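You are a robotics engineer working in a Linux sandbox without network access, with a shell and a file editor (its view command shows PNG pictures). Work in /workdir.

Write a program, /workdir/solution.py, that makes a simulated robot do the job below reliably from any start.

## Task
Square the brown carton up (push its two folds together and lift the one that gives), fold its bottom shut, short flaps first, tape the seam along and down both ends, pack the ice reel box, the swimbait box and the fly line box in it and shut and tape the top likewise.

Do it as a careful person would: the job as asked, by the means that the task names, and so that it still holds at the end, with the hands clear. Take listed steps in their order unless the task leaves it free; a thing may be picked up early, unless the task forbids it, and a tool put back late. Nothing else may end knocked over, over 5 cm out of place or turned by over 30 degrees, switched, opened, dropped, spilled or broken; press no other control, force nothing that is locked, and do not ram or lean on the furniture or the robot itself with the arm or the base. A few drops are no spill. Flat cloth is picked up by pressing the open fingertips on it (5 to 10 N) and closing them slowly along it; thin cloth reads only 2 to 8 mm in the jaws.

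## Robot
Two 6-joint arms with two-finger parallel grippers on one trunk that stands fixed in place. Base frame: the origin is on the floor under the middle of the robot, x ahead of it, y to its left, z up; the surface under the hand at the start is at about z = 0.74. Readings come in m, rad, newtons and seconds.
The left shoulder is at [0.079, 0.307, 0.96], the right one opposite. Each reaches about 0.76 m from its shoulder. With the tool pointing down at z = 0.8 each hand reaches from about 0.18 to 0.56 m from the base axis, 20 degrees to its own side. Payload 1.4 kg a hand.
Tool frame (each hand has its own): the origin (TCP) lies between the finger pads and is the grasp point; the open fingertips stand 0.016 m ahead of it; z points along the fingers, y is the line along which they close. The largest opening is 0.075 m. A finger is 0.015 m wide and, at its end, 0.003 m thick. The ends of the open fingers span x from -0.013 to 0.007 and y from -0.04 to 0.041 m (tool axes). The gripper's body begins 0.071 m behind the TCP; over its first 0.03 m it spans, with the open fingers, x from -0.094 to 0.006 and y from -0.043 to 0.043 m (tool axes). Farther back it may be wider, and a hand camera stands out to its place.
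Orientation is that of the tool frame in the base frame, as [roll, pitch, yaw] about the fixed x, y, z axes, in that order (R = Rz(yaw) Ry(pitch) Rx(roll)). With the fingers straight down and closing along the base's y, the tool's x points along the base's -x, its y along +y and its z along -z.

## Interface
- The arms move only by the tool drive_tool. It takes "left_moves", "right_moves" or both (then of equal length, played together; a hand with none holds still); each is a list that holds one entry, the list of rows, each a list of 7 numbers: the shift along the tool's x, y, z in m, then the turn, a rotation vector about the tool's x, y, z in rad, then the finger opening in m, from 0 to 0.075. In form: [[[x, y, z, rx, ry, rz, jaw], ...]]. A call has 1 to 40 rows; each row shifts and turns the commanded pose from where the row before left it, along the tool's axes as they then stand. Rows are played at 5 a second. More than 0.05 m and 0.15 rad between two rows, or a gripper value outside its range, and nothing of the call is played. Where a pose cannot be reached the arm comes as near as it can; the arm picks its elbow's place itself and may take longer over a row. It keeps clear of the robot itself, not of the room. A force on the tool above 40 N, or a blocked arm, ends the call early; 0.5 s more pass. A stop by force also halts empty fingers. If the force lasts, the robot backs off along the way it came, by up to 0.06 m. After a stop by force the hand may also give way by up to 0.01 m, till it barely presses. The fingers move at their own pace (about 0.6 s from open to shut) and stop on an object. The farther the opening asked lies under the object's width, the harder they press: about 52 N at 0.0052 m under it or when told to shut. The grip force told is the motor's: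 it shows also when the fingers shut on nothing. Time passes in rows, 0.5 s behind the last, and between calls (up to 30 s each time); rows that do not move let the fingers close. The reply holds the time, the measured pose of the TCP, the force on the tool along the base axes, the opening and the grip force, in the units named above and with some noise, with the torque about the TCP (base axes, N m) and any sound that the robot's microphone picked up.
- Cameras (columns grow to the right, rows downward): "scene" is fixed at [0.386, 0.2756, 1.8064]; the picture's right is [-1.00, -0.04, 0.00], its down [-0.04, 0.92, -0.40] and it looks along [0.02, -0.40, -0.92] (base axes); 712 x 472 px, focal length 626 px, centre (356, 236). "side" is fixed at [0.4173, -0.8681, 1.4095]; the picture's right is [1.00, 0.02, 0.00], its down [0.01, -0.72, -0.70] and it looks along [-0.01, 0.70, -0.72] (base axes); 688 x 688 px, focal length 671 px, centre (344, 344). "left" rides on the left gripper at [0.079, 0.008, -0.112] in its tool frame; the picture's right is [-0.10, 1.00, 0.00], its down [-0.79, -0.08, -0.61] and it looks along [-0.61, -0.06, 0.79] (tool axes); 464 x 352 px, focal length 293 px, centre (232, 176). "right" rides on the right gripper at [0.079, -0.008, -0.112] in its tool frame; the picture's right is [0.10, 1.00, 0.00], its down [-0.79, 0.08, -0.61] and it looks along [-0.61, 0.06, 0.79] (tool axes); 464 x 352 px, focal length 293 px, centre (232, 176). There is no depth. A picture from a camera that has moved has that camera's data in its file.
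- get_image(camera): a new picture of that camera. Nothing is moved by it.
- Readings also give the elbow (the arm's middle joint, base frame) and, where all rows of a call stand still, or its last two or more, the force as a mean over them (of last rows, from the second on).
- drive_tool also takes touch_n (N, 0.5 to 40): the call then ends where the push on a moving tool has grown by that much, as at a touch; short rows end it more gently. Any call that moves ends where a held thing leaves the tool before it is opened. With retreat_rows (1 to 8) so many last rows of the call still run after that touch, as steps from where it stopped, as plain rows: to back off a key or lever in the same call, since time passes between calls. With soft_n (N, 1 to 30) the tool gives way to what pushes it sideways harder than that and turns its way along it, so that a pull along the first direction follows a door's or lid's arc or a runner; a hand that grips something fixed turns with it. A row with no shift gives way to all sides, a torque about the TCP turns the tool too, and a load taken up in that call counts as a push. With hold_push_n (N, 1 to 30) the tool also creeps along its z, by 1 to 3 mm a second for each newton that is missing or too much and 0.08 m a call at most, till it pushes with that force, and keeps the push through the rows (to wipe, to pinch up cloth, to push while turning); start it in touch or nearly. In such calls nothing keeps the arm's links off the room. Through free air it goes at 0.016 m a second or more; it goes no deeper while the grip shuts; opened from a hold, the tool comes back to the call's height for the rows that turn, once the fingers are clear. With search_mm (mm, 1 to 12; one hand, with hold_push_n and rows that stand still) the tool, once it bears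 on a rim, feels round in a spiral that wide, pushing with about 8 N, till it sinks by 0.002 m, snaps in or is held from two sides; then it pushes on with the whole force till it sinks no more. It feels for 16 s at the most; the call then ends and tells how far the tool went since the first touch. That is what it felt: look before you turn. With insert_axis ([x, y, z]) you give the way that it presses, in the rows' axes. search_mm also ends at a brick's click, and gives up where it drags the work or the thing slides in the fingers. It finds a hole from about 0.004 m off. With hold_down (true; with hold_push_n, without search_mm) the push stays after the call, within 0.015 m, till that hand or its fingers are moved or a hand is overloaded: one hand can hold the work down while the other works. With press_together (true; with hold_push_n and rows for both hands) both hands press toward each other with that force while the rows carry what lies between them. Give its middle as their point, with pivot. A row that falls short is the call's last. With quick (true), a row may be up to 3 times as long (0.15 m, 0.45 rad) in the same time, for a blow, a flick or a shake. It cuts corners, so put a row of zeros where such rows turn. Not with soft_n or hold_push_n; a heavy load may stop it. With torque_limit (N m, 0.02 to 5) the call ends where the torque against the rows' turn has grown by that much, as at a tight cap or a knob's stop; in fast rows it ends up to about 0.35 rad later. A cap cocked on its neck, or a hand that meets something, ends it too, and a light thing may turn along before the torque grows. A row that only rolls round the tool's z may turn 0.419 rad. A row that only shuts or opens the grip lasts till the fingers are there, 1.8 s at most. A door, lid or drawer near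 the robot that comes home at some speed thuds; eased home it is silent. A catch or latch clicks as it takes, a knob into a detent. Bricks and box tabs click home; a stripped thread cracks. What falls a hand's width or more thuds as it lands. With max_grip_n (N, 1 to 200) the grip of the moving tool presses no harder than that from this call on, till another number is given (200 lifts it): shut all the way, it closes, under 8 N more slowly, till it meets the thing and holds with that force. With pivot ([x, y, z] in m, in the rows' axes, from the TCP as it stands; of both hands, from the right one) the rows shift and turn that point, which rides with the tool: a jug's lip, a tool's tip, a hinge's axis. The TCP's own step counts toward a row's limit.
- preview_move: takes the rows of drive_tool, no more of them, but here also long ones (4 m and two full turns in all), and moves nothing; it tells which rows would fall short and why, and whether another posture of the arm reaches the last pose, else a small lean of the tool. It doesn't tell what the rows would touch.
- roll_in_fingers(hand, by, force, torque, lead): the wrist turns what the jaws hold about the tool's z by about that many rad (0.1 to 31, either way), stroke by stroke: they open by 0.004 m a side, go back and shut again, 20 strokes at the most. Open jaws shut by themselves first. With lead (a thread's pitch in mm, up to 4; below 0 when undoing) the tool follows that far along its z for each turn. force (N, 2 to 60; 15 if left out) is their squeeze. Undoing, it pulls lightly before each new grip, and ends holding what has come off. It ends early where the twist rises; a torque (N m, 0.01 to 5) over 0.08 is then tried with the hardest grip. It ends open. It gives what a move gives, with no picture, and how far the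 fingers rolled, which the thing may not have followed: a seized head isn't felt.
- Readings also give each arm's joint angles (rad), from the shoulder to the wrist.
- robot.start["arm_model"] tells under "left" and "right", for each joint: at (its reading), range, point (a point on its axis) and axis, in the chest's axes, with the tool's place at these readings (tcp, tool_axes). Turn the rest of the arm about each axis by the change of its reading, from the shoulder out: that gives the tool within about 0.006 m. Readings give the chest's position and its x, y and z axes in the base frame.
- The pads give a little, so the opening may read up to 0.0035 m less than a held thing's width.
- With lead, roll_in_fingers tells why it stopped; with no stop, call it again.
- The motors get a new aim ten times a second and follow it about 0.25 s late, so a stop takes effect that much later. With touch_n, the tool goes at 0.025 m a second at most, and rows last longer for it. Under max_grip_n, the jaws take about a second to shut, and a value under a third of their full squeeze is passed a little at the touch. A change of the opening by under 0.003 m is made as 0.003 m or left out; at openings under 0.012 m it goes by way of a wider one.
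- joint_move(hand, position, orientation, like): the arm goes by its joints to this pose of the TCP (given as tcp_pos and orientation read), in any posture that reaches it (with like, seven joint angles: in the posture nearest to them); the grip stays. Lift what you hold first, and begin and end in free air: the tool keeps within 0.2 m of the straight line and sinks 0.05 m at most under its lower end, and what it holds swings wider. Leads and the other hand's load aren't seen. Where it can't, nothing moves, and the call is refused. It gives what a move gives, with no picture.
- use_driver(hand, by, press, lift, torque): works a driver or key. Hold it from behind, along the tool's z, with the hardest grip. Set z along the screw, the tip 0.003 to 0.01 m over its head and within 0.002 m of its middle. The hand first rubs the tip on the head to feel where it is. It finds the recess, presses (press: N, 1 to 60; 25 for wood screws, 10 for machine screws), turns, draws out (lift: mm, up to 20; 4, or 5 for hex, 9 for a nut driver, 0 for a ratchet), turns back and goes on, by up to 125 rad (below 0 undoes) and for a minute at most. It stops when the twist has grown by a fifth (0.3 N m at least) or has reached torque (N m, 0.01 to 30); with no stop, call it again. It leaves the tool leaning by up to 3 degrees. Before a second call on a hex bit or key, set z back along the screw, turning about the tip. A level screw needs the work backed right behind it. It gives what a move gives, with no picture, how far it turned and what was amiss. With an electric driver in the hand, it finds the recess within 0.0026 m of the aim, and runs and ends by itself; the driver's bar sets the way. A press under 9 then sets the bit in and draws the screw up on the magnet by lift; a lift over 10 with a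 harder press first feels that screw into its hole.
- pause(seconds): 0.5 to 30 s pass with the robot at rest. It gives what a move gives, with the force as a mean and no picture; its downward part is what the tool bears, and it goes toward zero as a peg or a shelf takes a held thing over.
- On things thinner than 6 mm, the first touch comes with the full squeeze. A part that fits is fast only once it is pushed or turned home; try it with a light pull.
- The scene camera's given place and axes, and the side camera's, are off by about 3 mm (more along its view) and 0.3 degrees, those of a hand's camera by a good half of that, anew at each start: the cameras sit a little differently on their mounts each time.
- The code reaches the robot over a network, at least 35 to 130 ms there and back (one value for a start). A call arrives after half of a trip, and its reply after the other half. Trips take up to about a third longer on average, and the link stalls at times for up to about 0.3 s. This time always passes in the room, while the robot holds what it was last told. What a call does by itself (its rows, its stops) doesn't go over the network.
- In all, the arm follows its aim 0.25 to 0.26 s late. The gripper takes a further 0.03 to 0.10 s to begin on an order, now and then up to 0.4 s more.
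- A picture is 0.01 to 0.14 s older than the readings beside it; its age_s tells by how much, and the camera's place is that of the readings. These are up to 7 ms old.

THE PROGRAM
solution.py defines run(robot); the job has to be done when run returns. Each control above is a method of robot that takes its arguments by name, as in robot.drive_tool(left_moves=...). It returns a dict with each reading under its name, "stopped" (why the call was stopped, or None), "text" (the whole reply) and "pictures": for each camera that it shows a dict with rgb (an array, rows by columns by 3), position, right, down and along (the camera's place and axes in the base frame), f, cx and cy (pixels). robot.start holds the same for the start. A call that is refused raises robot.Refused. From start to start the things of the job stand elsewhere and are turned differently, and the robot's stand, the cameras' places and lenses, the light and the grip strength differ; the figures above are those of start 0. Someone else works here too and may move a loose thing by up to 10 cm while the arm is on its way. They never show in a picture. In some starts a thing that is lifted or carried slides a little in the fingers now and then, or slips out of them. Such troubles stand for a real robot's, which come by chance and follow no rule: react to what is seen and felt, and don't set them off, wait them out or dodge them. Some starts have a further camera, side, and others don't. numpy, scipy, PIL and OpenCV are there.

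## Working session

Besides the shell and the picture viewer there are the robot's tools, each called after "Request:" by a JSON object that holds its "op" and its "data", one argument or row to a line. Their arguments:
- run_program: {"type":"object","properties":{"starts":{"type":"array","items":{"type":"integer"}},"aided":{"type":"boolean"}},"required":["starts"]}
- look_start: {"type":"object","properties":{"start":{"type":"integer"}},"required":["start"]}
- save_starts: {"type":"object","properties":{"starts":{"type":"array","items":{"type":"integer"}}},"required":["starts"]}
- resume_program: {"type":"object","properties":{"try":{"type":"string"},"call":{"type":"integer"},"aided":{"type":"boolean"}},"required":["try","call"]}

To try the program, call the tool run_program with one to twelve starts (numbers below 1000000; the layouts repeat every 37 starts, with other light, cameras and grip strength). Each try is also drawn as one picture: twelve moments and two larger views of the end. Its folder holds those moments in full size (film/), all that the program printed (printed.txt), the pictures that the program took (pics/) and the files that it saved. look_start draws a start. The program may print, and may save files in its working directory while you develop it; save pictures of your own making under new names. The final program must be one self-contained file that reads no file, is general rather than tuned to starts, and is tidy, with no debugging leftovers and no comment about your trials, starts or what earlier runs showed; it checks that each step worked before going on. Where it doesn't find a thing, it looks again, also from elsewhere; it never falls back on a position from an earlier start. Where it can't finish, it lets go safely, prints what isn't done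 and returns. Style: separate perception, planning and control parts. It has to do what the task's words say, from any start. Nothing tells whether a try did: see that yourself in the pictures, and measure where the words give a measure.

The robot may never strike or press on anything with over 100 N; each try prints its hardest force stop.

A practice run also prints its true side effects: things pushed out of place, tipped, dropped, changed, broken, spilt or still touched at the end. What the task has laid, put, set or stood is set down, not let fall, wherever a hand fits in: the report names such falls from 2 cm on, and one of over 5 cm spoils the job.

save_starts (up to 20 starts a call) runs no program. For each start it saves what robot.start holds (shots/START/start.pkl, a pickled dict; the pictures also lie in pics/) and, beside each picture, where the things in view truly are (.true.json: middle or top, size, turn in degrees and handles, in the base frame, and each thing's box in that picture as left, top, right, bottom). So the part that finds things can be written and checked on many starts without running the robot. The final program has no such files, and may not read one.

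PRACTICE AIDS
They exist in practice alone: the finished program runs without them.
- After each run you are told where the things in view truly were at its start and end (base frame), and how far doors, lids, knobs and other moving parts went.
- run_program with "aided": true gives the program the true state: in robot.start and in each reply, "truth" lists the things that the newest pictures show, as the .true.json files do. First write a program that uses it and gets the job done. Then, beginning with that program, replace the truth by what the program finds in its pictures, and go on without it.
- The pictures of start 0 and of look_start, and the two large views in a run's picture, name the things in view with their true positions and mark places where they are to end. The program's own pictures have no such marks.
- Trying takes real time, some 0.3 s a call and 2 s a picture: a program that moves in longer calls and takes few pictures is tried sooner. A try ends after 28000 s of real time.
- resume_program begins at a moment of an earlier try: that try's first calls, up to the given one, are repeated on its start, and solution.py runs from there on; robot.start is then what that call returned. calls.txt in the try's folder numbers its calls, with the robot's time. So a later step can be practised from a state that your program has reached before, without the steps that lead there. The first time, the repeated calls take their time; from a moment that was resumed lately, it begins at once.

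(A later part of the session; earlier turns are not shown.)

```bash
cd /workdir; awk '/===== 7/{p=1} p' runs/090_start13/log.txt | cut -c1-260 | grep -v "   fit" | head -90
```

```text
[256 473s] ===== 7 taping the bottom real=546
[257 482s] approach:2654>travel | l[ 0.246 -0.096  0.963] e[-2. -2.  6.] 1.1d F[-0. -0.  1.] g30 
[258 483s] approach:2654>travel | l[ 0.247 -0.095  0.957] e[-0. -1.  0.] 0.2d F[-1. -0.  1.] g30 
[261 483s]    find brown carton 278 391 0.71 3
[261 483s] LOC brown carton (0.366,-0.193,0.867,-53) ['sc', 'si', 'le'] err[-0.1  3.6  1. ] +0.3d lean-3.2 up[92. 94. 50. 49.]  w87 b 90 90 50 45 t 0 -0 2 0 @0.430,-0.154,0.866 y127 t90
[262 486s] clasp:2789 | l[ 0.265 -0.137  0.941] e[-1.  1. -5.] 0.7d F[-1.  2.  1.] g30 w87 b 90 90 50 45 t 0 -0 2 0 @0.430,-0.154,0.866 y127 t90
[263 488s] fingers left 2.7mm 56.8N
[264 490s] pinch_carry:2802 | l[ 0.287 -0.122  0.945] e[-1.  0. -2.] 0.8d F[-1.  1.  0.] g3 f3:bbf-5 w89 b 90 90 50 46 t 0 -0 1 0 @0.444,-0.154,0.868 y120 t89
[265 491s] pinch_carry:2803 | l[ 0.287 -0.123  0.943] e[-1. -0. -2.] 0.6d F[-1.  1.  0.] g3 f3:bbf-5 w90 b 90 90 50 47 t 0 -0 1 0 @0.444,-0.154,0.867 y120 t90
[266 493s] fingers left 29.6mm 0.0N
[267 494s] pinch_carry:2806 | l[ 0.276 -0.076  0.955] e[ 0. -0. -2.] 0.8d F[ 0. -1. -1.] g30 w90 b 90 90 50 45 t -0 0 1 0 @0.443,-0.154,0.866 y120 t90
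[270 497s] inspect:2505>travel | r[ 0.308 -0.361  0.966] e[-1. -1. -0.] 0.6d F[ 0. -1.  1.] g0 
[273 497s] LOC brown carton (0.375,-0.189,0.867,-60) ['ri', 'sc', 'si'] err[-1.2  2.5  1. ] +0.5d lean-0.7 up[92. 94. 51. 47.]  w90 b 90 90 50 45 t -0 0 1 0 @0.443,-0.154,0.866 y120 t90
[274 501s] approach:2654>travel | r[ 0.321 -0.566  0.826] e[2. 0. 5.] 0.5d F[-2.  0. -0.] g55 
[275 502s] approach:2654>travel | r[ 0.319 -0.567  0.821] e[-0. -1.  0.] 0.1d F[ 0. -1.  0.] g55 
[278 502s] LOC tape gun (0.362,-0.544,0.769,11) ['sc', 'si', 'ri'] err[-1.6  1.6  0. ] +1.1d tilt0 
[279 504s] take_gun:2894 | r[ 0.32  -0.571  0.759] e[-1. -1. -2.] 0.9d F[-0.  0.  0.] g55 w90 b 90 90 50 45 t -0 0 1 0 @0.443,-0.154,0.866 y120 t90
[280 506s] fingers right 21.9mm 57.0N
[281 507s] take_gun:2902 | r[ 0.321 -0.571  0.785] e[-7.  1. -9.] 2.0d F[-1. -0. -4.] g22 held[-2. -1.  0.] w90 b 90 90 50 45 t -0 0 1 0 @0.443,-0.154,0.866 y120 t90
[282 509s] lay_gun:2906>travel | r[ 0.309 -0.581  0.789] e[-6. -3. -5.] 2.1d F[-2.  2. -4.] g22 held[-3. -1. -0.] 
[283 510s] lay_gun:2907 | r[ 0.308 -0.581  0.76 ] e[-8. -3. -5.] 2.0d F[-0. -0. -2.] g22 H20:table-2 held[-3. -1. -1.] w90 b 90 90 50 45 t -0 0 1 0 @0.443,-0.154,0.866 y120 t90
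[284 511s] lay_gun:2909 | r[ 0.309 -0.58   0.759] e[-2. -2. -2.] 0.7d F[ 0. -2.  7.] g22 f2:gun0-4 w90 b 90 90 50 45 t -0 0 1 0 @0.443,-0.154,0.866 y120 t90
[285 513s] fingers right 54.9mm 0.1N
[286 514s] lay_gun:2912 | r[ 0.308 -0.581  0.816] e[-2. -3. -5.] 0.7d F[ 0. -0. -0.] g55 w90 b 90 90 50 45 t -0 0 1 0 @0.443,-0.154,0.866 y120 t90
[289 514s] LOC tape gun (0.345,-0.546,0.769,24) ['sc', 'si', 'ri'] err[-1.2  2.5  0. ] +1.9d tilt0 
[290 520s] approach:2654>travel | r[ 0.311 -0.581  0.818] e[ 1. -2. -3.] 0.4d F[ 1. -0. -0.] g55 
[293 520s] LOC tape gun (0.345,-0.546,0.769,22) ['sc', 'si', 'ri'] err[-1.1  2.2  0. ] +0.2d tilt0 
[294 522s] take_gun:2894 | r[ 0.31  -0.579  0.759] e[ 0. -0. -2.] 0.1d F[ 0. -1.  1.] g55 w90 b 90 90 50 45 t -0 0 1 0 @0.443,-0.154,0.866 y120 t90
[295 524s] fingers right 21.8mm 57.5N
[296 526s] take_gun:2902 | r[ 0.309 -0.58   0.787] e[-7. -2. -8.] 2.0d F[-0. -0. -4.] g22 held[ 0.  1. -1.] w90 b 90 90 50 45 t -0 0 1 0 @0.443,-0.154,0.866 y120 t90
[297 534s] tape:2954>travel | r[ 0.474 -0.338  1.09 ] e[  0.   0. -19.] 4.9d F[ 2. -0. -4.] g22 held[-0. -3.  0.] roller[156.   1.  35.] true[158.   1.  36.] 
[298 537s] inspect_load:2512>travel | l[ 0.336 -0.193  1.122] e[-0.  0. -6.] 1.0d F[-1.  1. -0.] g30 
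[299 538s] inspect_load:2512>travel | l[ 0.336 -0.194  1.129] e[ 0. -1.  1.] 0.3d F[-1.  1.  1.] g30 
[303 538s] LOAD tape gun [-0.046 -0.018 -0.008] [-0.01   0.001 -1.   ] err[ 1.2 -2.4  0.6] handle[ 4.5 -3.4  0.3] 
[304 540s] tape:2956 | r[ 0.471 -0.339  1.054] e[ -3.  -1. -16.] 4.4d F[ 0.  0. -3.] g22 held[-2. -1.  1.] roller[158.  -2.  -2.] true[157.   0.   1.] w90 b 90 90 50 45 t -0 0? 1 0 @0.443,-0.154,0.866 y120 t90
[305 544s] approach:2654>travel | l[ 0.338 -0.13   1.003] e[-1. -3.  1.] 1.0d F[ 0.  1. -1.] g75 
[308 544s]    find brown carton 238 345 0.69 3
[308 544s] LOC brown carton (0.374,-0.190,0.867,-59) ['sc', 'si', 'le'] err[-1.9  2.   1. ] +0.7d lean-0.8 up[92. 94. 50. 46.]  w90 b 90 90 50 45 t -0 0 1 0 @0.443,-0.154,0.866 y120 t90
[309 547s] begin_strip:2977 | l[ 0.338 -0.13   0.975] e[-1. -2.  3.] 0.7d F[-0. -0.  1.] g75 w90 b 90 90 50 45 t -0 0 1 0 @0.443,-0.154,0.866 y120 t90
[310 549s] begin_strip:2977 | l[ 0.336 -0.129  0.956] e[  5. -12.  20.] 4.7d F[-0. -0.  3.] g60 f1:bbf-4 f1:fbf-2 w90 b 90 90 60 53 t -0 0 1 0 @0.443,-0.154,0.866 y120 t90
[311 551s] begin_strip:2977 | l[ 0.333 -0.126  0.931] e[ 11. -22.  33.] 8.4d F[-1.  1.  7.] g40 f1:bbf-5 f1:fbf-5 w90 b 90 90 84 81 t -0 0 1 0 @0.445,-0.153,0.866 y120 t90
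[312 554s] begin_strip:2977 | l[ 0.331 -0.125  0.913] e[ 30. -53.  69.] 19.5d F[-0. -0. 18.] g30 f0:bbf-5 f0:fbf-4 f4:rbf-7 w90 b 90 90 90 90 t -0 0 1 0 @0.445,-0.153,0.866 y120 t90
[316 559s]    ! ['heard: rip, rip']
[316 559s] roll_on:2965 | r[ 0.453 -0.311  1.089] e[ 13. -19.  -6.] 8.4d F[ 2. -3. -6.] g22 H18:lw-7 H15:bbf+0 H14:fbf-1 H14:lbf-5 held[-2. -5.  1.] roller[122.  -3.  33.] true[128.   1.  35.] w90 b 90 90 90 90 t -0? 0 1 0 @0.444,-0.153,0.867 y120 t90
[320 568s]    ! ['heard: rip, rip, rip']
[320 568s] roll_on:2965 | r[ 0.397 -0.215  1.116] e[10. -4. 27.] 8.4d F[ 2. -2.  6.] g22 H19:bbf-5 H18:fbf-5 H18:lbf+1 held[-4. -6.  2.] roller[42.  0. 58.] true[49.  3. 64.] w90 b 92 92 90 90 t -0? 0 1 0 @0.444,-0.153,0.866 y120 t90
[321 571s] begin_strip:2987 | l[ 0.336 -0.131  1.002] e[-1. -3. -1.] 0.9d F[ 0.  0. -2.] g30 w90 b 92 92 90 90 t -0? 0 1 0 @0.444,-0.153,0.866 y120 t90
[325 576s] begin_strip:2989>travel | l[0.262 0.438 0.957] e[-5. -3. -3.] 0.8d F[-1.  0. -0.] g30 
[326 576s] begin_strip:2989>travel | l[0.266 0.44  0.96 ] e[ 0. -1.  0.] 0.3d F[-1.  0. -0.] g30 
[327 585s]    ! ['heard: rip, rip, rip, rip']
[328 587s] roll_on:2965 | r[0.245 0.05  1.04 ] e[  1.  -0. -11.] 1.8d F[-1. -1. -3.] g22 held[ 1. -4.  1.] roller[-139.    1.   36.] true[-136.    2.   39.] w90 b 92 92 90 90 t -0? 0 1 0 @0.444,-0.153,0.866 y120 t90
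[329 591s] end_strip:2994>travel | l[ 0.423 -0.155  0.97 ] e[ 1.  2. -2.] 0.5d F[-2.  1.  0.] g30 
[333 593s]    ! ['left hand out of reach, approached as far as the arm can: row 3 (row 3: the arm would meet the other arm; short by 0.008 m and 0.0 rad)']
PRINT trying again: left hand out of reach, approached as far as the arm can: row 3 (row 3: the arm would meet the other arm; short by 0.008 m and 0.0 rad)
[334 594s] withdraw:2386 | l[ 0.423 -0.156  0.956] e[-0. -0.  0.] 0.0d F[ 1. -0. -0.] g30 | r[0.247 0.049 1.035] e[  1.  -1. -12.] 1.5d F[-0. -1. -3.] g22 H21:rw+1 H20:rbf+2 held[-0. -2.  0.] roller[-139.   -4.   31.] true[-139.   -2.   33.] w90 b 92 92 90 90 
[335 595s]    ! ['right hand out of reach, approached as far as the arm can: row 1 (row 1: the arm would meet the other arm; short by 0.008 m and 0.0 rad)']
[336 596s]    ! ['right hand out of reach, approached as far as the arm can: row 1 (row 1: the arm would meet the other arm; short by 0.008 m and 0.017 rad)']
[337 596s]    ! ['right hand out of reach, approached as far as the arm can: row 1 (row 1: the arm would meet the other arm; short by 0.006 m and 0.017 rad)']
[339 596s] LOC brown carton (0.374,-0.190,0.867,-60) ['sc', 'si'] err[-3.5  0.3  1. ] +0.3d lean-0.8 up[90. 90. 90. 90.]  w90 b 92 92 90 90 t -0 0? 1 0 @0.444,-0.153,0.866 y120 t90
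[343 602s]    ! ['left hand out of reach, approached as far as the arm can: row 14 (row 14: the arm would meet the other arm; short by 0.015 m and 0.035 rad)']
[344 608s] approach:2654>travel | l[0.27  0.444 0.964] e[4. 3. 4.] 0.5d F[ 1.  1. -0.] g30 
[345 608s] approach:2654>travel | l[0.264 0.441 0.961] e[-2. -0.  1.] 0.2d F[0. 1. 1.] g30 
[346 610s]    ! ['heard: snap, thud']
[346 610s] approach:2654>travel | r[0.246 0.046 1.113] e[-1. -2.  6.] 1.1d F[ 0. -0. -1.] g55 held[262. 153.  15.] 
[349 610s]    find tape gun 0 28 0.00 3
[349 610s]    find tape gun 1 32 0.03 3
[350 619s] search:2462>travel | r[ 0.268 -0.443  1.053] e[ 2. -1. 11.] 1.6d F[0. 1. 1.] g55 
[352 619s]    find tape gun 1 23 0.04 3
[353 624s] look_over:2424>travel | l[0.351 0.379 0.918] e[-1. -0.  3.] 0.2d F[ 1. -1. -0.] g30 
[354 624s]    find tape gun 4 50 0.08 4
[355 629s] look_over:2424>travel | l[0.438 0.22  0.885] e[-3. -1.  4.] 0.6d F[-2.  1.  0.] g30 
[356 630s] look_over:2424>travel | l[0.441 0.22  0.882] e[-0. -1.  0.] 0.1d F[-1.  0.  0.] g30 
[357 630s]    find tape gun 4 50 0.08 5
[358 636s] look_over:2424>travel | l[0.314 0.336 0.864] e[ 1. -2. -0.] 0.6d F[-0.  1. -0.] g30 
[359 636s]    find tape gun 4 58 0.07 6
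[360 642s] look_over:2424>travel | l[0.306 0.424 0.955] e[ 0. -2. -1.] 0.4d F[-1.  1. -1.] g30 
[361 642s]    find tape gun 4 58 0.07 7
PRINT FAILED 7 taping the bottom Stuck('the tape gun is nowhere to be seen') search:2471<f:3106<find_anew:2496<locate:2491<f:3106<approach:2655
```

```bash
cd /workdir; awk '/===== 6/{p=1} p' runs/090_start16/log.txt | cut -c1-260 | grep -v "   fit" | head -60
```

```text
[280 476s] ===== 6 folding the bottom's long flaps real=547
[281 483s] approach:2654>travel | l[ 0.521 -0.104  1.013] e[-1.  1. -1.] 0.4d F[ 1. -0.  0.] g0 
[282 489s] approach:2654>travel | r[ 0.349 -0.264  0.915] e[-0. -1. -0.] 0.5d F[ 0. -0.  1.] g0 
[286 489s] LOC brown carton (0.450,-0.197,0.867,-57) ['sc', 'si', 'le', 'ri'] err[-3.3 -2.9  1. ] -0.1d lean-2.5 up[92. 90.  1. -1.]  w88? b 90 89 0 0 t 0 -0 1 -0 @0.519,-0.155,0.866 y124 t90
[287 496s] fold:2874 | l[ 0.452 -0.14   0.932] e[27. -6. 34.] 9.2d F[ 1.  3. 11.] g0 f0:fbf-6 | r[ 0.376 -0.249  0.917] e[ 1. -1. -1.] 0.3d F[ 0. -2.  0.] g0 f1:bw+0 w88? b 90 89 74 0 t 0 -0 -1 5 @0.508,-0.144,0.866 y130 t90
[288 501s] pause (4,) w88? b 90 89 80 0 t 0 -0 -1 5 @0.508,-0.144,0.866 y130 t90
[289 504s] fold:2876 | l[ 0.466 -0.139  1.001] e[ 1.  1. -0.] 0.3d F[-2.  3. -1.] g0 | r[ 0.349 -0.265  0.914] e[ 2. -1. -1.] 0.5d F[-0.  0. -1.] g0 w88? b 90 89 44 0 t 0 -0 -1 2 @0.509,-0.147,0.866 y130 t90
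[293 508s] inspect_flaps:2529>travel | l[ 0.302 -0.082  1.011] e[-1. -2. -1.] 0.6d F[ 2. -3. -0.] g0 
[295 510s] inspect_flaps:2529>travel | r[ 0.416 -0.26   1.072] e[ 1. -1.  0.] 0.8d F[-1.  0. -1.] g0 
[298 510s] LOC brown carton (0.444,-0.195,0.867,-50) ['le', 'ri', 'sc', 'si'] err[-4.1 -1.9  1. ] +0.2d lean-2.8 up[92. 90. 44. -0.]  w87 b 90 89 44 0 t 0 -0 -1 2 @0.509,-0.147,0.866 y130 t90
[298 510s] FLAPS (0.444,-0.195,0.867,-50) err[-4.1 -1.9  1. ] +0.2d lean-2.8 up[92. 90. 44. -0.]  w87 b 90 89 44 0 t 0 -0 -1 2 @0.509,-0.147,0.866 y130 t90
PRINT trying again: the arms find no way to fold a flap
[299 516s] withdraw:2386 | l[ 0.302 -0.082  1.011] e[-0. -0. -0.] 0.1d F[ 0.  1. -0.] g0 | r[ 0.416 -0.26   1.072] e[ 0. -0.  0.] 0.1d F[ 0.  0. -1.] g0 w87 b 90 89 44 0 t 0 -0 -1 2 @0.509,-0.147,0.866 y130 t90
[300 520s] clear_hands:2635>travel | l[0.269 0.441 0.96 ] e[ 3.  0. -0.] 0.6d F[1. 1. 0.] g0 
[301 524s] clear_hands:2635>travel | r[ 0.235 -0.478  1.04 ] e[ 1.  1. -0.] 0.4d F[ 0. -1.  0.] g0 
[303 524s] LOC brown carton (0.446,-0.196,0.867,-50) ['sc', 'si'] err[-2.  -2.3  1. ] +0.3d lean-2.8 up[92. 90. 44. -0.]  w87 b 90 89 44 0 t 0 -0? -1? 2 @0.509,-0.147,0.866 y130 t90
[307 529s] inspect_flaps:2529>travel | r[ 0.439 -0.357  1.089] e[-2. -0. -0.] 0.5d F[-1.  1.  0.] g0 
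[309 533s] inspect_flaps:2529>travel | l[0.355 0.006 0.992] e[ 0.  4. -2.] 0.9d F[-1.  1.  0.] g0 
[312 533s] LOC brown carton (0.446,-0.194,0.867,-50) ['ri', 'le', 'sc', 'si'] err[-1.6 -0.7  1. ] +0.1d lean-2.7 up[92. 90. 44. -1.]  w87 b 90 89 44 0 t 0 -0 -1 2 @0.509,-0.147,0.866 y130 t90
[312 533s] FLAPS (0.446,-0.194,0.867,-50) err[-1.6 -0.7  1. ] +0.0d lean-2.7 up[92. 90. 44. -1.]  w87 b 90 89 44 0 t 0 -0 -1 2 @0.509,-0.147,0.866 y130 t90
[312 533s] LOC tape gun (0.566,-0.547,0.769,11) ['sc', 'si'] err[ 1.6 -0.7  0. ] +0.9d tilt0 (stale)
[312 533s] LOC ice reel box (0.440,0.270,0.760,77) ['sc', 'si'] err[-1.5 -0.2  0. ] +0.8d tilt0 
[312 533s] LOC fly line box (0.570,0.239,0.757,76) ['sc', 'si'] err[-1.1 -0.6  0.5] +0.2d tilt0 
[312 533s]    find swimbait box 22 34 0.65 2
[312 533s]    find swimbait box 22 34 0.65 2
[312 533s] LOC swimbait box (0.462,0.372,0.755,-17) ['sc', 'si'] err[-2.  -0.3  0. ] +0.4d tilt0 
PRINT trying again: the arms find no way to fold a flap
[313 539s] withdraw:2386 | l[0.355 0.008 0.992] e[1. 1. 0.] 0.1d F[-2.  0. -1.] g0 | r[ 0.44  -0.358  1.089] e[ 0. -1.  0.] 0.0d F[-1.  1. -1.] g0 w87 b 90 89 44 0 t 0 -0 -1 2 @0.509,-0.147,0.866 y130 t90
[314 542s] clear_hands:2635>travel | l[0.267 0.441 0.959] e[ 1.  0. -1.] 0.7d F[ 1. -0.  1.] g0 
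[315 546s] clear_hands:2635>travel | r[ 0.235 -0.48   1.04 ] e[ 1. -1.  0.] 0.7d F[ 0. -1.  1.] g0 
[317 546s] LOC brown carton (0.446,-0.196,0.867,-50) ['sc', 'si'] err[-2.  -2.2  1. ] +0.3d lean-2.7 up[92. 90. 44. -0.]  w87 b 90 89 44 0 t 0 -0? -1? 2 @0.509,-0.147,0.866 y130 t90
[321 552s] inspect_flaps:2529>travel | r[ 0.441 -0.359  1.089] e[-0. -2. -0.] 0.2d F[-1.  0. -1.] g0 
[323 556s] inspect_flaps:2529>travel | l[0.354 0.006 0.993] e[-1.  3. -0.] 0.7d F[-2.  2.  0.] g0 
[326 556s] LOC brown carton (0.446,-0.194,0.867,-50) ['ri', 'le', 'sc', 'si'] err[-1.6 -0.8  1. ] +0.0d lean-2.7 up[92. 90. 44. -1.]  w87 b 90 89 44 0 t 0 -0 -1 2 @0.509,-0.147,0.866 y130 t90
[326 556s] FLAPS (0.446,-0.194,0.867,-50) err[-1.6 -0.7  1. ] +0.0d lean-2.7 up[92. 90. 44. -1.]  w87 b 90 89 44 0 t 0 -0 -1 2 @0.509,-0.147,0.866 y130 t90
[326 556s] LOC tape gun (0.566,-0.547,0.769,11) ['sc', 'si'] err[ 1.7 -0.6  0. ] +0.9d tilt0 (stale)
[326 556s] LOC ice reel box (0.440,0.270,0.760,77) ['sc', 'si'] err[-1.5 -0.3  0. ] +0.8d tilt0 
[326 556s] LOC fly line box (0.570,0.239,0.757,76) ['sc', 'si'] err[-1.1 -0.6  0.5] +0.2d tilt0 
[326 556s]    find swimbait box 22 34 0.65 2
[326 556s]    find swimbait box 22 34 0.65 2
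[326 556s] LOC swimbait box (0.462,0.372,0.755,-17) ['sc', 'si'] err[-2.  -0.3  0. ] +0.3d tilt0 
PRINT trying again: the arms find no way to fold a flap
[327 562s] withdraw:2386 | l[0.354 0.007 0.993] e[-0.  1. -0.] 0.0d F[0. 0. 0.] g0 | r[ 0.441 -0.36   1.089] e[ 0. -1. -0.] 0.1d F[ 0. -1. -0.] g0 w87 b 90 89 44 0 t 0 -0 -1 2 @0.509,-0.147,0.866 y130 t90
[328 566s] clear_hands:2635>travel | l[0.268 0.44  0.961] e[ 1. -1.  1.] 0.5d F[1. 0. 0.] g0 
[329 570s] clear_hands:2635>travel | r[ 0.236 -0.479  1.04 ] e[2. 0. 0.] 0.6d F[0. 0. 0.] g0 
[331 570s] LOC brown carton (0.446,-0.196,0.867,-50) ['sc', 'si'] err[-2.  -2.2  1. ] +0.3d lean-2.8 up[92. 90. 44. -0.]  w87 b 90 89 44 0 t 0 -0? -1? 2 @0.509,-0.147,0.866 y130 t90
[335 576s] inspect_flaps:2529>travel | r[ 0.44  -0.358  1.088] e[-1. -1. -1.] 0.4d F[-1.  1. -0.] g0 
[337 579s] inspect_flaps:2529>travel | l[0.355 0.005 0.992] e[ 0.  2. -1.] 0.5d F[-3.  1. -1.] g0 
[340 579s] LOC brown carton (0.446,-0.194,0.867,-50) ['ri', 'le', 'sc', 'si'] err[-1.9 -0.7  1. ] +0.1d lean-2.7 up[92. 90. 44. -1.]  w87 b 90 89 44 0 t 0 -0 -1 2 @0.509,-0.147,0.866 y130 t90
[340 579s] FLAPS (0.446,-0.194,0.867,-50) err[-1.9 -0.7  1. ] +0.1d lean-2.7 up[92. 90. 44. -1.]  w87 b 90 89 44 0 t 0 -0 -1 2 @0.509,-0.147,0.866 y130 t90
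[340 579s] LOC tape gun (0.566,-0.547,0.769,11) ['sc', 'si'] err[ 1.7 -0.6  0. ] +0.9d tilt0 (stale)
[340 579s] LOC ice reel box (0.440,0.270,0.760,77) ['sc', 'si'] err[-1.5 -0.4  0. ] +0.8d tilt0 
[340 579s] LOC fly line box (0.570,0.239,0.757,76) ['sc', 'si'] err[-1.1 -0.6  0.5] +0.2d tilt0 
[340 579s]    find swimbait box 22 34 0.65 2
[340 579s]    find swimbait box 22 34 0.65 2
[340 579s] LOC swimbait box (0.462,0.372,0.755,-17) ['sc', 'si'] err[-2.  -0.2  0. ] +0.4d tilt0 
PRINT trying again: the arms find no way to fold a flap
[341 586s] withdraw:2386 | l[0.356 0.006 0.992] e[1. 1. 0.] 0.3d F[ 0. -0.  1.] g0 | r[ 0.441 -0.358  1.088] e[ 1. -1.  0.] 0.0d F[-0. -0. -1.] g0 w87 b 90 89 44 0 t 0 -0 -1 2 @0.509,-0.147,0.866 y130 t90
[342 589s] clear_hands:2635>travel | l[0.268 0.44  0.961] e[ 1. -1.  1.] 0.6d F[2. 0. 0.] g0 
[343 593s] clear_hands:2635>travel | r[ 0.237 -0.481  1.041] e[ 3. -2.  1.] 0.9d F[ 1. -0.  1.] g0 
```

```bash
cd /workdir; cat src/20_arm.py src/25_clearance.py
```

```text
# ----------------------------------------------------------------------------------------------
# The arm's kinematics
# ----------------------------------------------------------------------------------------------

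ARM_BASE = {"left": vec(0.06, 0.3, 0.96), "right": vec(0.06, -0.3, 0.96)}
SHOULDER_OFFSET, UPPER_ARM, FOREARM, FOREARM_BEND, WRIST_LINK = 0.02, 0.264, 0.2522, 0.2403, 0.074
WRIST_IN_TOOL = vec(-0.044, 0, -0.1663)
TIP = vec(-0.003, 0, 0.016)
JOINT_LOW = vec(-2.58, -1.535, 0.30, -1.535, -1.535, -2.059)
JOINT_HIGH = vec(2.58, 2.059, 3.054, 1.535, 1.535, 2.059)
SERVO_GIVE = 1 / vec(320, 400, 300, 15, 15, 15)
LINK_GIVE = vec(1.5, 1.7, 0.7, 8, 8, 8) / 1000
LINK_MASSES = vec(1.0, 1.0, 0.35, 0.35, 0.6)
# The pose of each arm's base and the angles of its joints, beside what the readings take them for; set by the calibration.
ARM_ERRORS = dict.fromkeys(HANDS, (np.eye(4), np.zeros(6)))


def arm_posture(hand, tool):
    """Joint angles (yaw, shoulder, elbow, wrist pitch, wrist yaw, roll) and the arm's corner points."""
    centre = apply(tool, WRIST_IN_TOOL)
    yaw = heading(centre - ARM_BASE[hand])
    out = swung(X, Y, yaw)
    along = tool[..., :3, 2]
    pitch = np.arctan2(dot(along, out), along[..., 2]) % (2 * np.pi)
    link, axis = swung(Z, out, pitch), swung(Z, out, pitch - np.pi / 2)
    wrist_yaw = np.arctan2(dot(cross(link, along), axis), dot(link, along))
    roll = np.arctan2(dot(tool[..., :3, 1], axis), -dot(tool[..., :3, 0], axis))
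    shoulder = ARM_BASE[hand] + SHOULDER_OFFSET * out
    wrist = centre - WRIST_LINK * link
    span = wrist - shoulder
    cosine = (dot(span, span) - UPPER_ARM ** 2 - FOREARM ** 2) / (2 * UPPER_ARM * FOREARM)
    bend = np.arccos(np.clip(cosine, -1, 1))
    lift = np.arctan2(dot(span, out), span[..., 2]) - np.arctan2(FOREARM * np.sin(bend),
                                                                 UPPER_ARM + FOREARM * np.cos(bend))
    elbow = shoulder + UPPER_ARM * swung(Z, out, lift)
    bend = bend + FOREARM_BEND
    joints = [yaw, lift, bend - 2 * np.maximum(cosine - 1, 0), pitch - lift - bend, wrist_yaw, roll]
    return np.stack(joints, axis=-1), (shoulder, elbow, wrist, centre)


def reach_margin(hand, tool):
    """How far the nearest joint is from its end; below zero where the pose is out of reach."""
    base, offsets = ARM_ERRORS[hand]
    joints = arm_posture(hand, inverse(base) @ tool)[0] - offsets
    return np.minimum(joints - JOINT_LOW, JOINT_HIGH - joints).min(axis=-1)


def arm_forward(hand, joints):
    """Tool pose for these joint angles, with a point on each joint's axis and the axes."""
    yaw, lift, bend, wrist_pitch, wrist_yaw, roll = np.moveaxis(joints, -1, 0)
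    out = swung(X, Y, yaw)
    across = cross(Z, out)
    pitch = lift + bend + wrist_pitch
    link, axis = swung(Z, out, pitch), swung(Z, out, pitch - np.pi / 2)
    shoulder = ARM_BASE[hand] + SHOULDER_OFFSET * out
    elbow = shoulder + UPPER_ARM * swung(Z, out, lift)
    wrist = elbow + FOREARM * swung(Z, out, lift + bend - FOREARM_BEND)
    centre = wrist + WRIST_LINK * link
    along = swung(link, cross(axis, link), wrist_yaw)
    axes = tool_axes(along, swung(-axis, cross(axis, along), roll))
    points = np.stack([shoulder - SHOULDER_OFFSET * out, shoulder, elbow, wrist, centre, centre], axis=-2)
    turns = np.stack([Z + 0 * out, across, across, across, axis, along], axis=-2)
    return placed(WRIST_IN_TOOL, axes, centre), points, turns


def joint_torques(hand, tool, force, point=TIP):
    _, points, turns = arm_forward(hand, arm_posture(hand, tool)[0])
    return dot(cross(turns, apply(tool, point)[..., None, :] - points), np.asarray(force)[..., None, :])


def bent(hand, tool, change):
    """The tool's pose after small changes of the joint angles."""
    return arm_forward(hand, arm_posture(hand, tool)[0] + change)[0]


def pressing(hand, tool, force, point=TIP):
    """The pose to command so that the soft arm holds the tool here while its point pushes with a force."""
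    return bent(hand, tool, joint_torques(hand, tool, force, point) * (SERVO_GIVE + LINK_GIVE))


def sag(hand, tool):
    """How far the arm's own weight bends each joint, unseen by the motors."""
    _, points, turns = arm_forward(hand, arm_posture(hand, tool)[0])
    shoulder, elbow, wrist, centre = np.moveaxis(points, -2, 0)[1:5]
    middles = [(shoulder + elbow) / 2, (elbow + wrist) / 2, 0.3 * wrist + 0.7 * centre, centre,
               apply(tool, (-0.044, 0, -0.09))]
    torques = sum(-9.81 * mass * cross(turns, middle[..., None, :] - points)[..., 2] * (np.arange(6) < link + 2)
                  for link, (mass, middle) in enumerate(zip(LINK_MASSES, middles)))
    return torques * LINK_GIVE


# ----------------------------------------------------------------------------------------------
# The robot's shape and its clearance. Arms are sets of balls, obstacles are blocks
# ----------------------------------------------------------------------------------------------

OPEN = 0.075
FINGER_BALLS = np.array(
    [(x, 0.002, 0.012, 0.004) for x in (-0.009, 0.001)]
    + [(x, 0.003, -0.002, 0.005) for x in (-0.018, -0.008, 0.001)]
    + [(x, 0.005, -0.02, 0.007) for x in (-0.031, -0.016, -0.001)]
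    + [(x, 0.008, -0.04, 0.009) for x in (-0.05, -0.027, -0.004)]
    + [(x, 0.011, -0.064, 0.012) for x in (-0.09, -0.062, -0.034, -0.006)])
PALM_BALLS = np.array(
    [(x, y, -0.083, 0.016) for x in (-0.082, -0.044, -0.008) for y in (-0.03, 0, 0.03)]
    + [(-0.044, 0, -0.11, 0.031), (-0.044, 0, -0.14, 0.031), (-0.085, 0, -0.11, 0.018)]
    + [(x, 0, -0.123, 0.009) for x in (0, 0.02, 0.04, 0.06)] + [(0.085, 0, -0.123, 0.018)])
LINK_RADII = vec(0.036, 0.036, 0.045, 0.04, 0.04, 0.04, 0.04, 0.05, 0.04, 0.04, 0.04, 0.05)
LIMB_ENDS = (15, 30, 39, 42, 47, 49, 55, 59)
FINGERS, PALM, LINKS, UPPER_LINK = slice(0, 30), slice(30, 47), slice(47, 59), slice(55, 59)
TABLE_BLOCK = Block(pose((0.6, 0, TABLE - 0.25)), (1.0, 2.4, 0.5))
TRUNK = [Block(pose((0, 0, 0.83)), (0.32, 0.88, 0.07)), Block(pose((-0.02, 0, 1.3)), (0.09, 0.09, 1.0))]
PLINTHS = [Block(pose(base - 0.06 * Z), (0.09, 0.09, 0.1)) for base in ARM_BASE.values()]


def with_radii(points, radii):
    return np.concatenate([points, np.broadcast_to(radii[:, None], points.shape[:-1] + (1,))], axis=-1)


def moved_balls(frame, balls):
    return with_radii(apply(frame, balls[:, :3]), balls[:, 3])


def arm_balls(hand, tool, opening, load=None):
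    """Fingers, palm, links and, last, what the hand carries."""
    finger = FINGER_BALLS + (0, opening / 2, 0, 0)
    joints, (shoulder, elbow, wrist, centre) = arm_posture(hand, tool)
    motor = centre + 0.035 * swung(Z, swung(X, Y, joints[..., 0]), joints[..., 1:4].sum(axis=-1) - np.pi / 2)
    links = [centre, motor] + [wrist + share * (elbow - wrist) for share in np.linspace(0, 1, 6)]
    links += [elbow + share * (shoulder - elbow) for share in (0.25, 0.5, 0.75, 1)]
    balls = [moved_balls(tool, np.vstack([finger, finger * (1, -1, 1, 1), PALM_BALLS])),
             with_radii(np.stack(links, axis=-2), LINK_RADII)]
    return np.concatenate(balls + ([] if load is None else [moved_balls(tool, load)]), axis=-2)


def clearance(balls, blocks):
    gaps = [(block.distance(balls[..., :3]) - balls[..., 3]).min(axis=-1) for block in blocks]
    return np.min(gaps, axis=0) if gaps else np.ones(balls.shape[:-2])


def spacing(first, second):
    """Smallest gap between two sets of balls."""
    a, b = first[..., :3], second[..., :3]
    squares = dot(a, a)[..., None] + dot(b, b)[..., None, :] - 2 * a @ np.swapaxes(b, -1, -2)
    return (np.sqrt(np.abs(squares)) - first[..., 3, None] - second[..., None, :, 3]).min(axis=(-1, -2))


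def own_room(balls):
    """How far an arm and its load stay from the robot's body and from the arm's own upper part."""
    outer = np.delete(balls, np.arange(LINKS.start, LINKS.stop), axis=-2)
    return np.min([clearance(balls, TRUNK) - 0.004, clearance(outer, PLINTHS) - 0.015,
                   spacing(outer, balls[..., UPPER_LINK, :]) - 0.02], axis=0)


def joint_line(start, end, step=0.04):
    count = int(np.ceil(np.abs((end - start) * (1, 1, 1, 0.6, 0.5, 0.4)).max() / step)) + 1
    return np.linspace(start, end, count + 1)[1:]


def shortened(line, tools_along, is_open, random, rounds=150):
    """A way by the joints with its detours cut, a few joints at a time."""
    def length(joints):
        tools = tools_along(joints)
        distance, angle = gap(tools[:-1], tools[1:])
        return np.sum(distance * (1 + 10 * np.maximum(tools[1:, 2, 3] - 1.05, 0)) + 0.1 * angle)

    for _ in range(rounds):
        first, last = np.sort(random.choice(len(line), 2, replace=False))
        part = line[first:last + 1]
        trial = part + random.choice([0, 0.4, 1], 6) * (np.linspace(part[0], part[-1], len(part)) - part)
        if length(trial) < length(part) - 0.002 and is_open(trial):
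            line[first:last + 1] = trial
    return line


def free_path(hand, start, goal, rooms, wanted=0.025, attempts=1500):
    """Tool poses along a way by the joints that keeps all of rooms(tools) over the wanted clearance, or None.

    Close to either end the way may be as tight as that end is.
    """
    def tools_along(line):
        return base @ arm_forward(hand, line)[0]

    def is_open(line):
        tools = tools_along(line)
        need = np.min([least + 0.25 * np.maximum(gap(tools, end)[0] - 0.03, -0.008)[:, None] for end, least in tight], axis=0)
        ahead = dot(apply(tools, WRIST_IN_TOOL) - ARM_BASE[hand], swung(X, Y, line[:, 0]))
        return ahead.min() > 0.08 and np.all(rooms(tools) >= np.minimum(need, wanted))

    base, offsets = ARM_ERRORS[hand]
    low, high = JOINT_LOW + offsets, JOINT_HIGH + offsets
    ends = [np.clip(arm_posture(hand, inverse(base) @ tool)[0], low + 0.02, high - 0.02) for tool in (start, goal)]
    tight = [(tool, rooms(tool)) for tool in (start, goal, *map(tools_along, ends))]
    if is_open(joint_line(*ends)):
        return [*tools_along(joint_line(*ends)), goal]
    random, trees = np.random.default_rng(0), [[[end]] for end in ends]
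    for attempt in range(attempts):
        grown, other = trees[attempt % 2], trees[1 - attempt % 2]
        branch = grown[random.integers(len(grown))]
        step = random.normal(size=6) * (0.5, 0.5, 0.5, 1, 1, 1) - (0, 0.3, 0.2, 0, 0, 0)
        joints = np.clip(branch[-1] + step * random.choice([0.1, 0.3, 0.6]), low + 0.1, high - 0.1)
        if is_open(joint_line(branch[-1], joints)):
            grown.append(branch + [joints])
            for twig in sorted(other, key=lambda b: np.linalg.norm(b[-1] - joints))[:2]:
                if is_open(joint_line(joints, twig[-1])):
                    way = (grown[-1] + twig[::-1])[::1 - 2 * (attempt % 2)]
                    line = np.vstack([way[0], *map(joint_line, way, way[1:])])
                    return [*tools_along(shortened(line, tools_along, is_open, random)[1:]), goal]
    return None
```

```bash
cd /workdir; cat src/42_plan_looks.py src/45_plan_carry.py; sed -n 150,200p dev/wrap.py | cut -c1-220
```

```text
# ----------------------------------------------------------------------------------------------
# Planning: where to look from, and where to wait
# ----------------------------------------------------------------------------------------------

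@functools.cache
def postures(hand):
    """Many roomy postures of an arm over the table, as joint angles and tool poses."""
    random = np.random.default_rng(0)
    joints = random.uniform(JOINT_LOW + 0.2, JOINT_HIGH - 0.2, (200000, 6))
    joints[:, 0] = SIDE[hand] * random.uniform(-1.3, 0.7, len(joints))
    tools = arm_forward(hand, joints)[0]
    x, _, z = tools[:, :3, 3].T
    keep = (x > 0.2) & (z > 0.8) & (z < 1.15) & (tools[:, 2, 2] < 0.2)
    keep &= np.abs(arm_posture(hand, tools)[0] - joints).max(axis=-1) < 0.01
    joints, tools = joints[keep], tools[keep]
    keep = own_room(arm_balls(hand, tools, OPEN)) > 0.04
    return joints[keep], tools[keep]


def stride(first, second):
    """How far apart two postures are, by the joint that takes longest."""
    return np.abs((first - second) * (1, 1, 1, 0.6, 0.5, 0.4)).max(axis=-1)


def plan_look(scene, hand, mount, now, other_arm, points, unlike=(), facing=None, distance=0.33):
    """A tool pose from which the hand's camera sees the points: near to the present one and unlike earlier ones.

    Where the points lie on a face, facing is its normal.
    """
    joints, tools = postures(hand)
    cameras = tools @ mount
    across, down, depth = np.moveaxis(apply(inverse(cameras), points), -1, 0)
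    seen = (depth > 0.14) & (np.abs(across) < 0.7 * depth) & (down > -0.54 * depth) & (down < 0.2 * depth)
    score = seen.mean(axis=1) - 2 * np.abs(depth.mean(axis=1) - distance)
    score -= 0.15 * stride(joints, arm_posture(hand, now)[0])
    if len(unlike):
        earlier = arm_posture(hand, np.array(unlike))[0]
        score += 0.5 * np.minimum(np.linalg.norm(joints[:, None] - earlier, axis=-1).min(axis=1), 1.6)
    if facing is not None:
        score += 1.5 * np.minimum(unit(cameras[:, :3, 3] - points.mean(axis=0)) @ facing, 0.75)
    order = np.argsort(-score)[:1500]
    balls = arm_balls(hand, tools[order], OPEN)
    order = order[(clearance(balls, scene.blocks() + [TABLE_BLOCK]) > 0.04) & (apart(balls, other_arm) > 0.25)][:80]
    if not len(order):
        raise NoWay("the arms find no way to take a look")
    hidden = [np.any([block.hides(eye, points) for block in TRUNK + scene.blocks()
                      if block.distance(points).max() > 0.005], axis=0).mean() for eye in cameras[order, :3, 3]]
    return tools[order[np.argmax(score[order] - hidden)]]


def plan_rest(hand, eyes):
    """A pose to wait in, drawn back to the side, that hides little of the work from these fixed cameras."""
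    yaw, out, height = grid(SIDE[hand] * np.arange(0.2, 1.3, 0.2), vec(0.2, 0.25), vec(0.96, 1.04, 1.12))
    outward = swung(X, Y, yaw)
    tools = pose(ARM_BASE[hand] * (1, 1, 0) + out[:, None] * outward + height[:, None] * Z,
                 tool_axes(swung(-Z, outward, 3 * (height - 0.9)), -outward))
    balls = arm_balls(hand, tools, OPEN)[:, PALM.start:]
    score = np.minimum(reach_margin(hand, tools), 0.3) + 5 * np.minimum(own_room(arm_balls(hand, tools, OPEN)), 0.04)
    points = np.column_stack(grid(np.linspace(0.25, 0.55, 5), np.linspace(-0.35, 0.15, 7), (0.76, 0.9)))
    for eye in eyes:
        rays, toward = unit(points - eye), balls[..., :3] - eye
        misses = np.sqrt(dot(toward, toward)[..., None] - np.maximum(toward @ rays.T, 0) ** 2) - balls[..., 3:]
        score -= (misses.min(axis=1) < 0).mean(axis=1) + (np.linalg.norm(toward, axis=-1).min(axis=1) < 0.2)
    return tools[np.argmax(score - 0.05 * np.abs(np.abs(yaw) - 0.6))]


def plan_withdrawal(scene, hand, tool, opening, other_arm, load=None):
    """A short straight way out from wherever a hand has stopped."""
    back = -tool[:3, 2]
    home = unit((ARM_BASE[hand] + 0.2 * X - tool[:3, 3]) * (1, 1, 0))
    ways = unit(np.array([back, back + Z, Z + 0.01 * back, Z + home, back + home + Z, back + home, Z - home]))
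    ends = shifted(tool, np.vstack([length * ways for length in (0.09, 0.06, 0.03)]))
    blocks = [block for thing in scene.things.values() for block in thing.blocks()] + TRUNK + [TABLE_BLOCK]
    rooms = [np.minimum(clearance(balls, blocks), spacing(balls, other_arm) - 0.03)
             for balls in (arm_balls(hand, shifted(tool, share * (ends[:, :3, 3] - tool[:3, 3])), opening, load)
                           for share in (0.25, 0.5, 1))]
    score = np.minimum(rooms, 0.05).sum(axis=0) + np.minimum(reach_margin(hand, ends) - LEAST, 0)
    return ends[np.argmax(score)]


# ----------------------------------------------------------------------------------------------
# Planning: moving and turning the squared carton
# ----------------------------------------------------------------------------------------------

def carry_way(thing, goal, lift):
    """Poses from where a thing is to a goal, a little over the table all the way. It rolls about a level axis."""
    shares, tipping = np.linspace(0, 1, 9), cross(goal[2, :3], thing.frame[2, :3])
    roll = unit(tipping + 1e-9) * np.arccos(np.clip(goal[2, :3] @ thing.frame[2, :3], -1, 1))
    way = between(thing.frame, goal @ pose(axes=rot(-roll)), shares) @ pose(axes=rot(shares[:, None] * roll))
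    return shifted(thing.resting(way), lift * Z)


def way_room(scene, carton, ways):
    """How far the carton stays from other things and from the robot's body, on one way or on each of several."""
    points = apply(ways, at(carton, pose()).hull().rim(0, 0.04))
    return clearance(with_radii(points, np.zeros(points.shape[-2])), scene.blocks(CARTON) + TRUNK).min(axis=0)


def sliding_ways(hand, carton, grips, goal):
    """For each grip, the carton's way along the table."""
    return np.repeat(carry_way(carton, goal, 0.002)[:, None], len(grips), axis=1)


def swinging_ways(hand, carton, grips, goal, lift=0.04):
    """For each grip, a way through the air on which the arm's joints turn evenly."""
    ends = [arm_posture(hand, shifted(frame, lift * Z) @ grips)[0] for frame in (carton.frame, goal)]
    ways = arm_forward(hand, np.linspace(*ends, 17))[0] @ inverse(grips)
    return shifted(carton.resting(ways), lift * Z)


def plan_pinch(scene, goals, ways_to=sliding_ways):
    """The worth, the hand, its grip on an upper flap, where it comes from, and the carton's way to one of the goals.

    The first goals are preferred.
    """
    carton, plans = scene.carton, []
    all_grips, all_hovers, fits = pinches(carton)
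    hull, leeway = at(carton, pose()).hull(), max(0.01 - way_room(scene, carton, carton.frame[None]), 0)
    for hand in HANDS:
        first = pinch_worths(scene, hand, carton.frame @ all_grips, carton.frame @ all_hovers, fits)
        good = np.argsort(-first)[:min(np.sum(first > LEAST), 400)]
        for rank, goal in enumerate(goals if len(good) else ()):
            ends = pinch_worths(scene, hand, goal @ all_grips[good], goal @ all_hovers[good], first[good])
            order = np.argsort(-ends)[:40]
            grips, hovers = all_grips[good[order]], all_hovers[good[order]]
            ways = ways_to(hand, carton, grips, goal)
            links = arm_balls(hand, ways @ grips, 0)[..., LINKS, :]
            from_links = (hull.distance(apply(inverse(ways), links[..., :3])) - links[..., 3]).min(axis=(0, 2))
            room = np.minimum(way_room(scene, carton, ways[::2]) + leeway, from_links - 0.004)
            score = worth(hand, ways[::2] @ grips, 0.01, scene.blocks(CARTON) + [TABLE_BLOCK],
                          score=np.minimum(ends[order], PER_METRE * room))
            k = score.argmax()
            plans.append((score[k] - 0.002 * rank, hand, grips[k], hovers[k], np.concatenate([ways[:, k], goal[None]])))
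    return plans[best(vec(0, *[plan[0] for plan in plans]), "move the carton") - 1]


class Pads:
    """Candidate poses that set a pad of the open hand on a wall, so near its edge that the other finger is beyond it.

    The carton hangs between two pads as from a stiff hinge. They take it by the corner that stays uppermost
    in a roll, and turn with it only till it would tip by itself.
    """

    SHARES = np.clip(np.arange(-1, 10) / 8, 0, 1)

    def __init__(self, scene, hand, side, up):
        carton = scene.carton
        round_about, tilt, finger = grid(np.arange(0, 360, 10) * DEG, np.arange(25, 51, 5) * DEG, vec(-1, 1))
        inward = swung(cross(Z, side), Z, round_about)
        along, closing = swung(inward, -side, tilt), finger[:, None] * swung(-side, -inward, tilt)
        spot = side * OUTSIDE / 2 + np.sign(np.round(carton.frame[2, :3] + up)) * (OUTSIDE / 2 - 0.021)
        slips = np.interp(self.SHARES, (0, 0.1, 0.65, 1), (0, 0.1, 0.1, 0.45)) * SHUT
        self.hand, self.side, self.blocks = hand, side, scene.blocks(CARTON) + [TABLE_BLOCK]
        self.points = PAD_EDGE * np.where(finger[:, None] > 0, 1, (1, -1, 1))
        grips = placed(self.points, tool_axes(along, cross(closing, along)), spot)
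        grips = [turned(grips, slip * cross(carton.frame[2, :3], up), spot) for slip in slips]
        self.grips = carton.seats[int(side[0] < 0)] @ np.array(grips)
        self.besides = shifted(self.grips[[0, -1]], 0.012 * side)
        self.hovers = self.besides @ pose(-0.03 * Z)
        fits = clearance(moved_balls(self.besides, both_fingers(OPEN)), carton.solids).min(axis=0) > 0.007
        self.score = worth(hand, [carton.frame @ self.hovers[0]], OPEN, self.blocks + [carton.hull()], score=AMPLE * fits)

    def tools(self, way):
        """The candidates' poses as they come to the wall, carry the carton along a way and leave."""
        coming, leaving = ([way[end] @ poses[end] for poses in (self.hovers, self.besides, self.grips)] for end in (0, -1))
        return np.array([*coming, *way[:, None] @ self.grips, *leaving[::-1]])

    def worths(self, way):
        tools = [*(way[:, None] @ shifted(self.grips, -0.012 * self.side))[1::2], way[-1] @ self.hovers[1]]
        return worth(self.hand, tools, OPEN, self.blocks, score=self.score)

    def stroke(self, way, index):
        forces = np.pad(-SQUEEZE * way[:, :3, :3] @ self.side, ((3, 3), (0, 0)))
        return Stroke(self.hand, self.tools(way)[:, index], forces, self.points[index])


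def plan_squeeze(scene, goals):
    """The worth, the strokes and the goal of a move of the carton between both hands, which hold its end walls."""
    carton = scene.carton
    pair = {hand: Pads(scene, hand, X * SIDE[hand] * np.sign(carton.frame[1, 0]), goals[0][2, :3]) for hand in HANDS}

    def carry(rank):
        way = np.concatenate([carton.frame[None], carry_way(carton, goals[rank], 0.008), goals[rank][None]])
        room = PER_METRE * way_room(scene, carton, way[2:])
        picks, score = best_pair({hand: pads.tools(way)[4:13:4] for hand, pads in pair.items()},
                                 {hand: np.minimum(pads.worths(way), room) for hand, pads in pair.items()},
                                 dict.fromkeys(HANDS, OPEN), "take the carton between them", count=20)
        return score - 0.002 * rank, [pair[hand].stroke(way, picks[hand]) for hand in HANDS], goals[rank]

    return best_plan(carry, range(len(goals)))


        Dev.fresh = (); job.rig.calibration.take(job.rig.calibration.values)
    else: job = Job(spy)
    Dev.job = job
    for k, (name, step) in enumerate(job.steps()):
        if k < first: continue
        if k >= STOP_BEFORE: break
        job.rig.pause(0.5); dump((job, k, Dev.calls, Dev.truth), f'state_{k}.pkl'); dlog('=====', k, name, f'real={time.time()-t0:.0f}')
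        try: step()
        except Exception:
            tb = traceback.extract_tb(sys.exc_info()[2]); print('FAILED', k, name, repr(sys.exc_info()[1]), '<'.join(f'{f.name}:{f.lineno}' for f in tb[::-1][:6])); return
    job.rig.pause(0.5); dump((job, k + (k < STOP_BEFORE), Dev.calls, Dev.truth), f'state_{k + (k < STOP_BEFORE)}.pkl')
    print(f'end call {Dev.calls} t={Dev.clock:.0f} real={time.time()-t0:.0f}', state())
_print = builtins.print
def print(*a, **k):
    _print(*a, **k)
    if 'file' not in k and Dev.log: _print('PRINT', *a, file=Dev.log, flush=True)
def revive(robot, f):
    """For experiments at any call: the job of an earlier state, with the hands where they are now."""
    Dev.log = open('log.txt', 'w'); spy = Spy(robot)
    job, _, _, truth = undump('/workdir/runs/' + f, spy); Dev.truth = {**truth, **Dev.truth}; Dev.job = job; rig = job.rig; rig.calibration.take(rig.calibration.values)
    rig.reading = robot.start if 'left_tcp_pos' in robot.start else spy.pause(seconds=.5)
    rig.sent = {h: read_pose(rig.reading, h) for h in HANDS}
    rig.openings = {h: 0 if rig.reading[h + '_gripper_force'] > 2 else min(rig.gap(h), OPEN) for h in HANDS}
    return job
_tape_contrasts = tape_contrasts if 'tape_contrasts' in globals() else None
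def tape_contrasts(*a):
    r = _tape_contrasts(*a); dlog('TAPE', r.round(2)); return r
def roller_note(rig):
    if rig.held.get('right', [0])[0] != GUN or GUN not in Dev.truth or 'handles' not in Dev.truth[GUN]: return ''
    F = inverse(rig.scene.carton.frame); g = F @ rig.at('right') @ inverse(rig.held['right'][1]); t = Dev.truth[GUN]
    c, h = (apply(F, vec(*p)) for p in (t['centre'], t['handles'][0]))
    a = np.arctan2((c - h)[2], (c - h)[0]) - np.arctan2(.017, .091); r = c + ROLLER[0] * swung(X, Z, a) + ROLLER[1] * swung(Z, -X, a)
    return f" roller{(1000*apply(g, ROLLER)).round()} true{(1000*r).round()}" if abs(r[1]) < .03 and abs(r[0]) < .2 else ''
```

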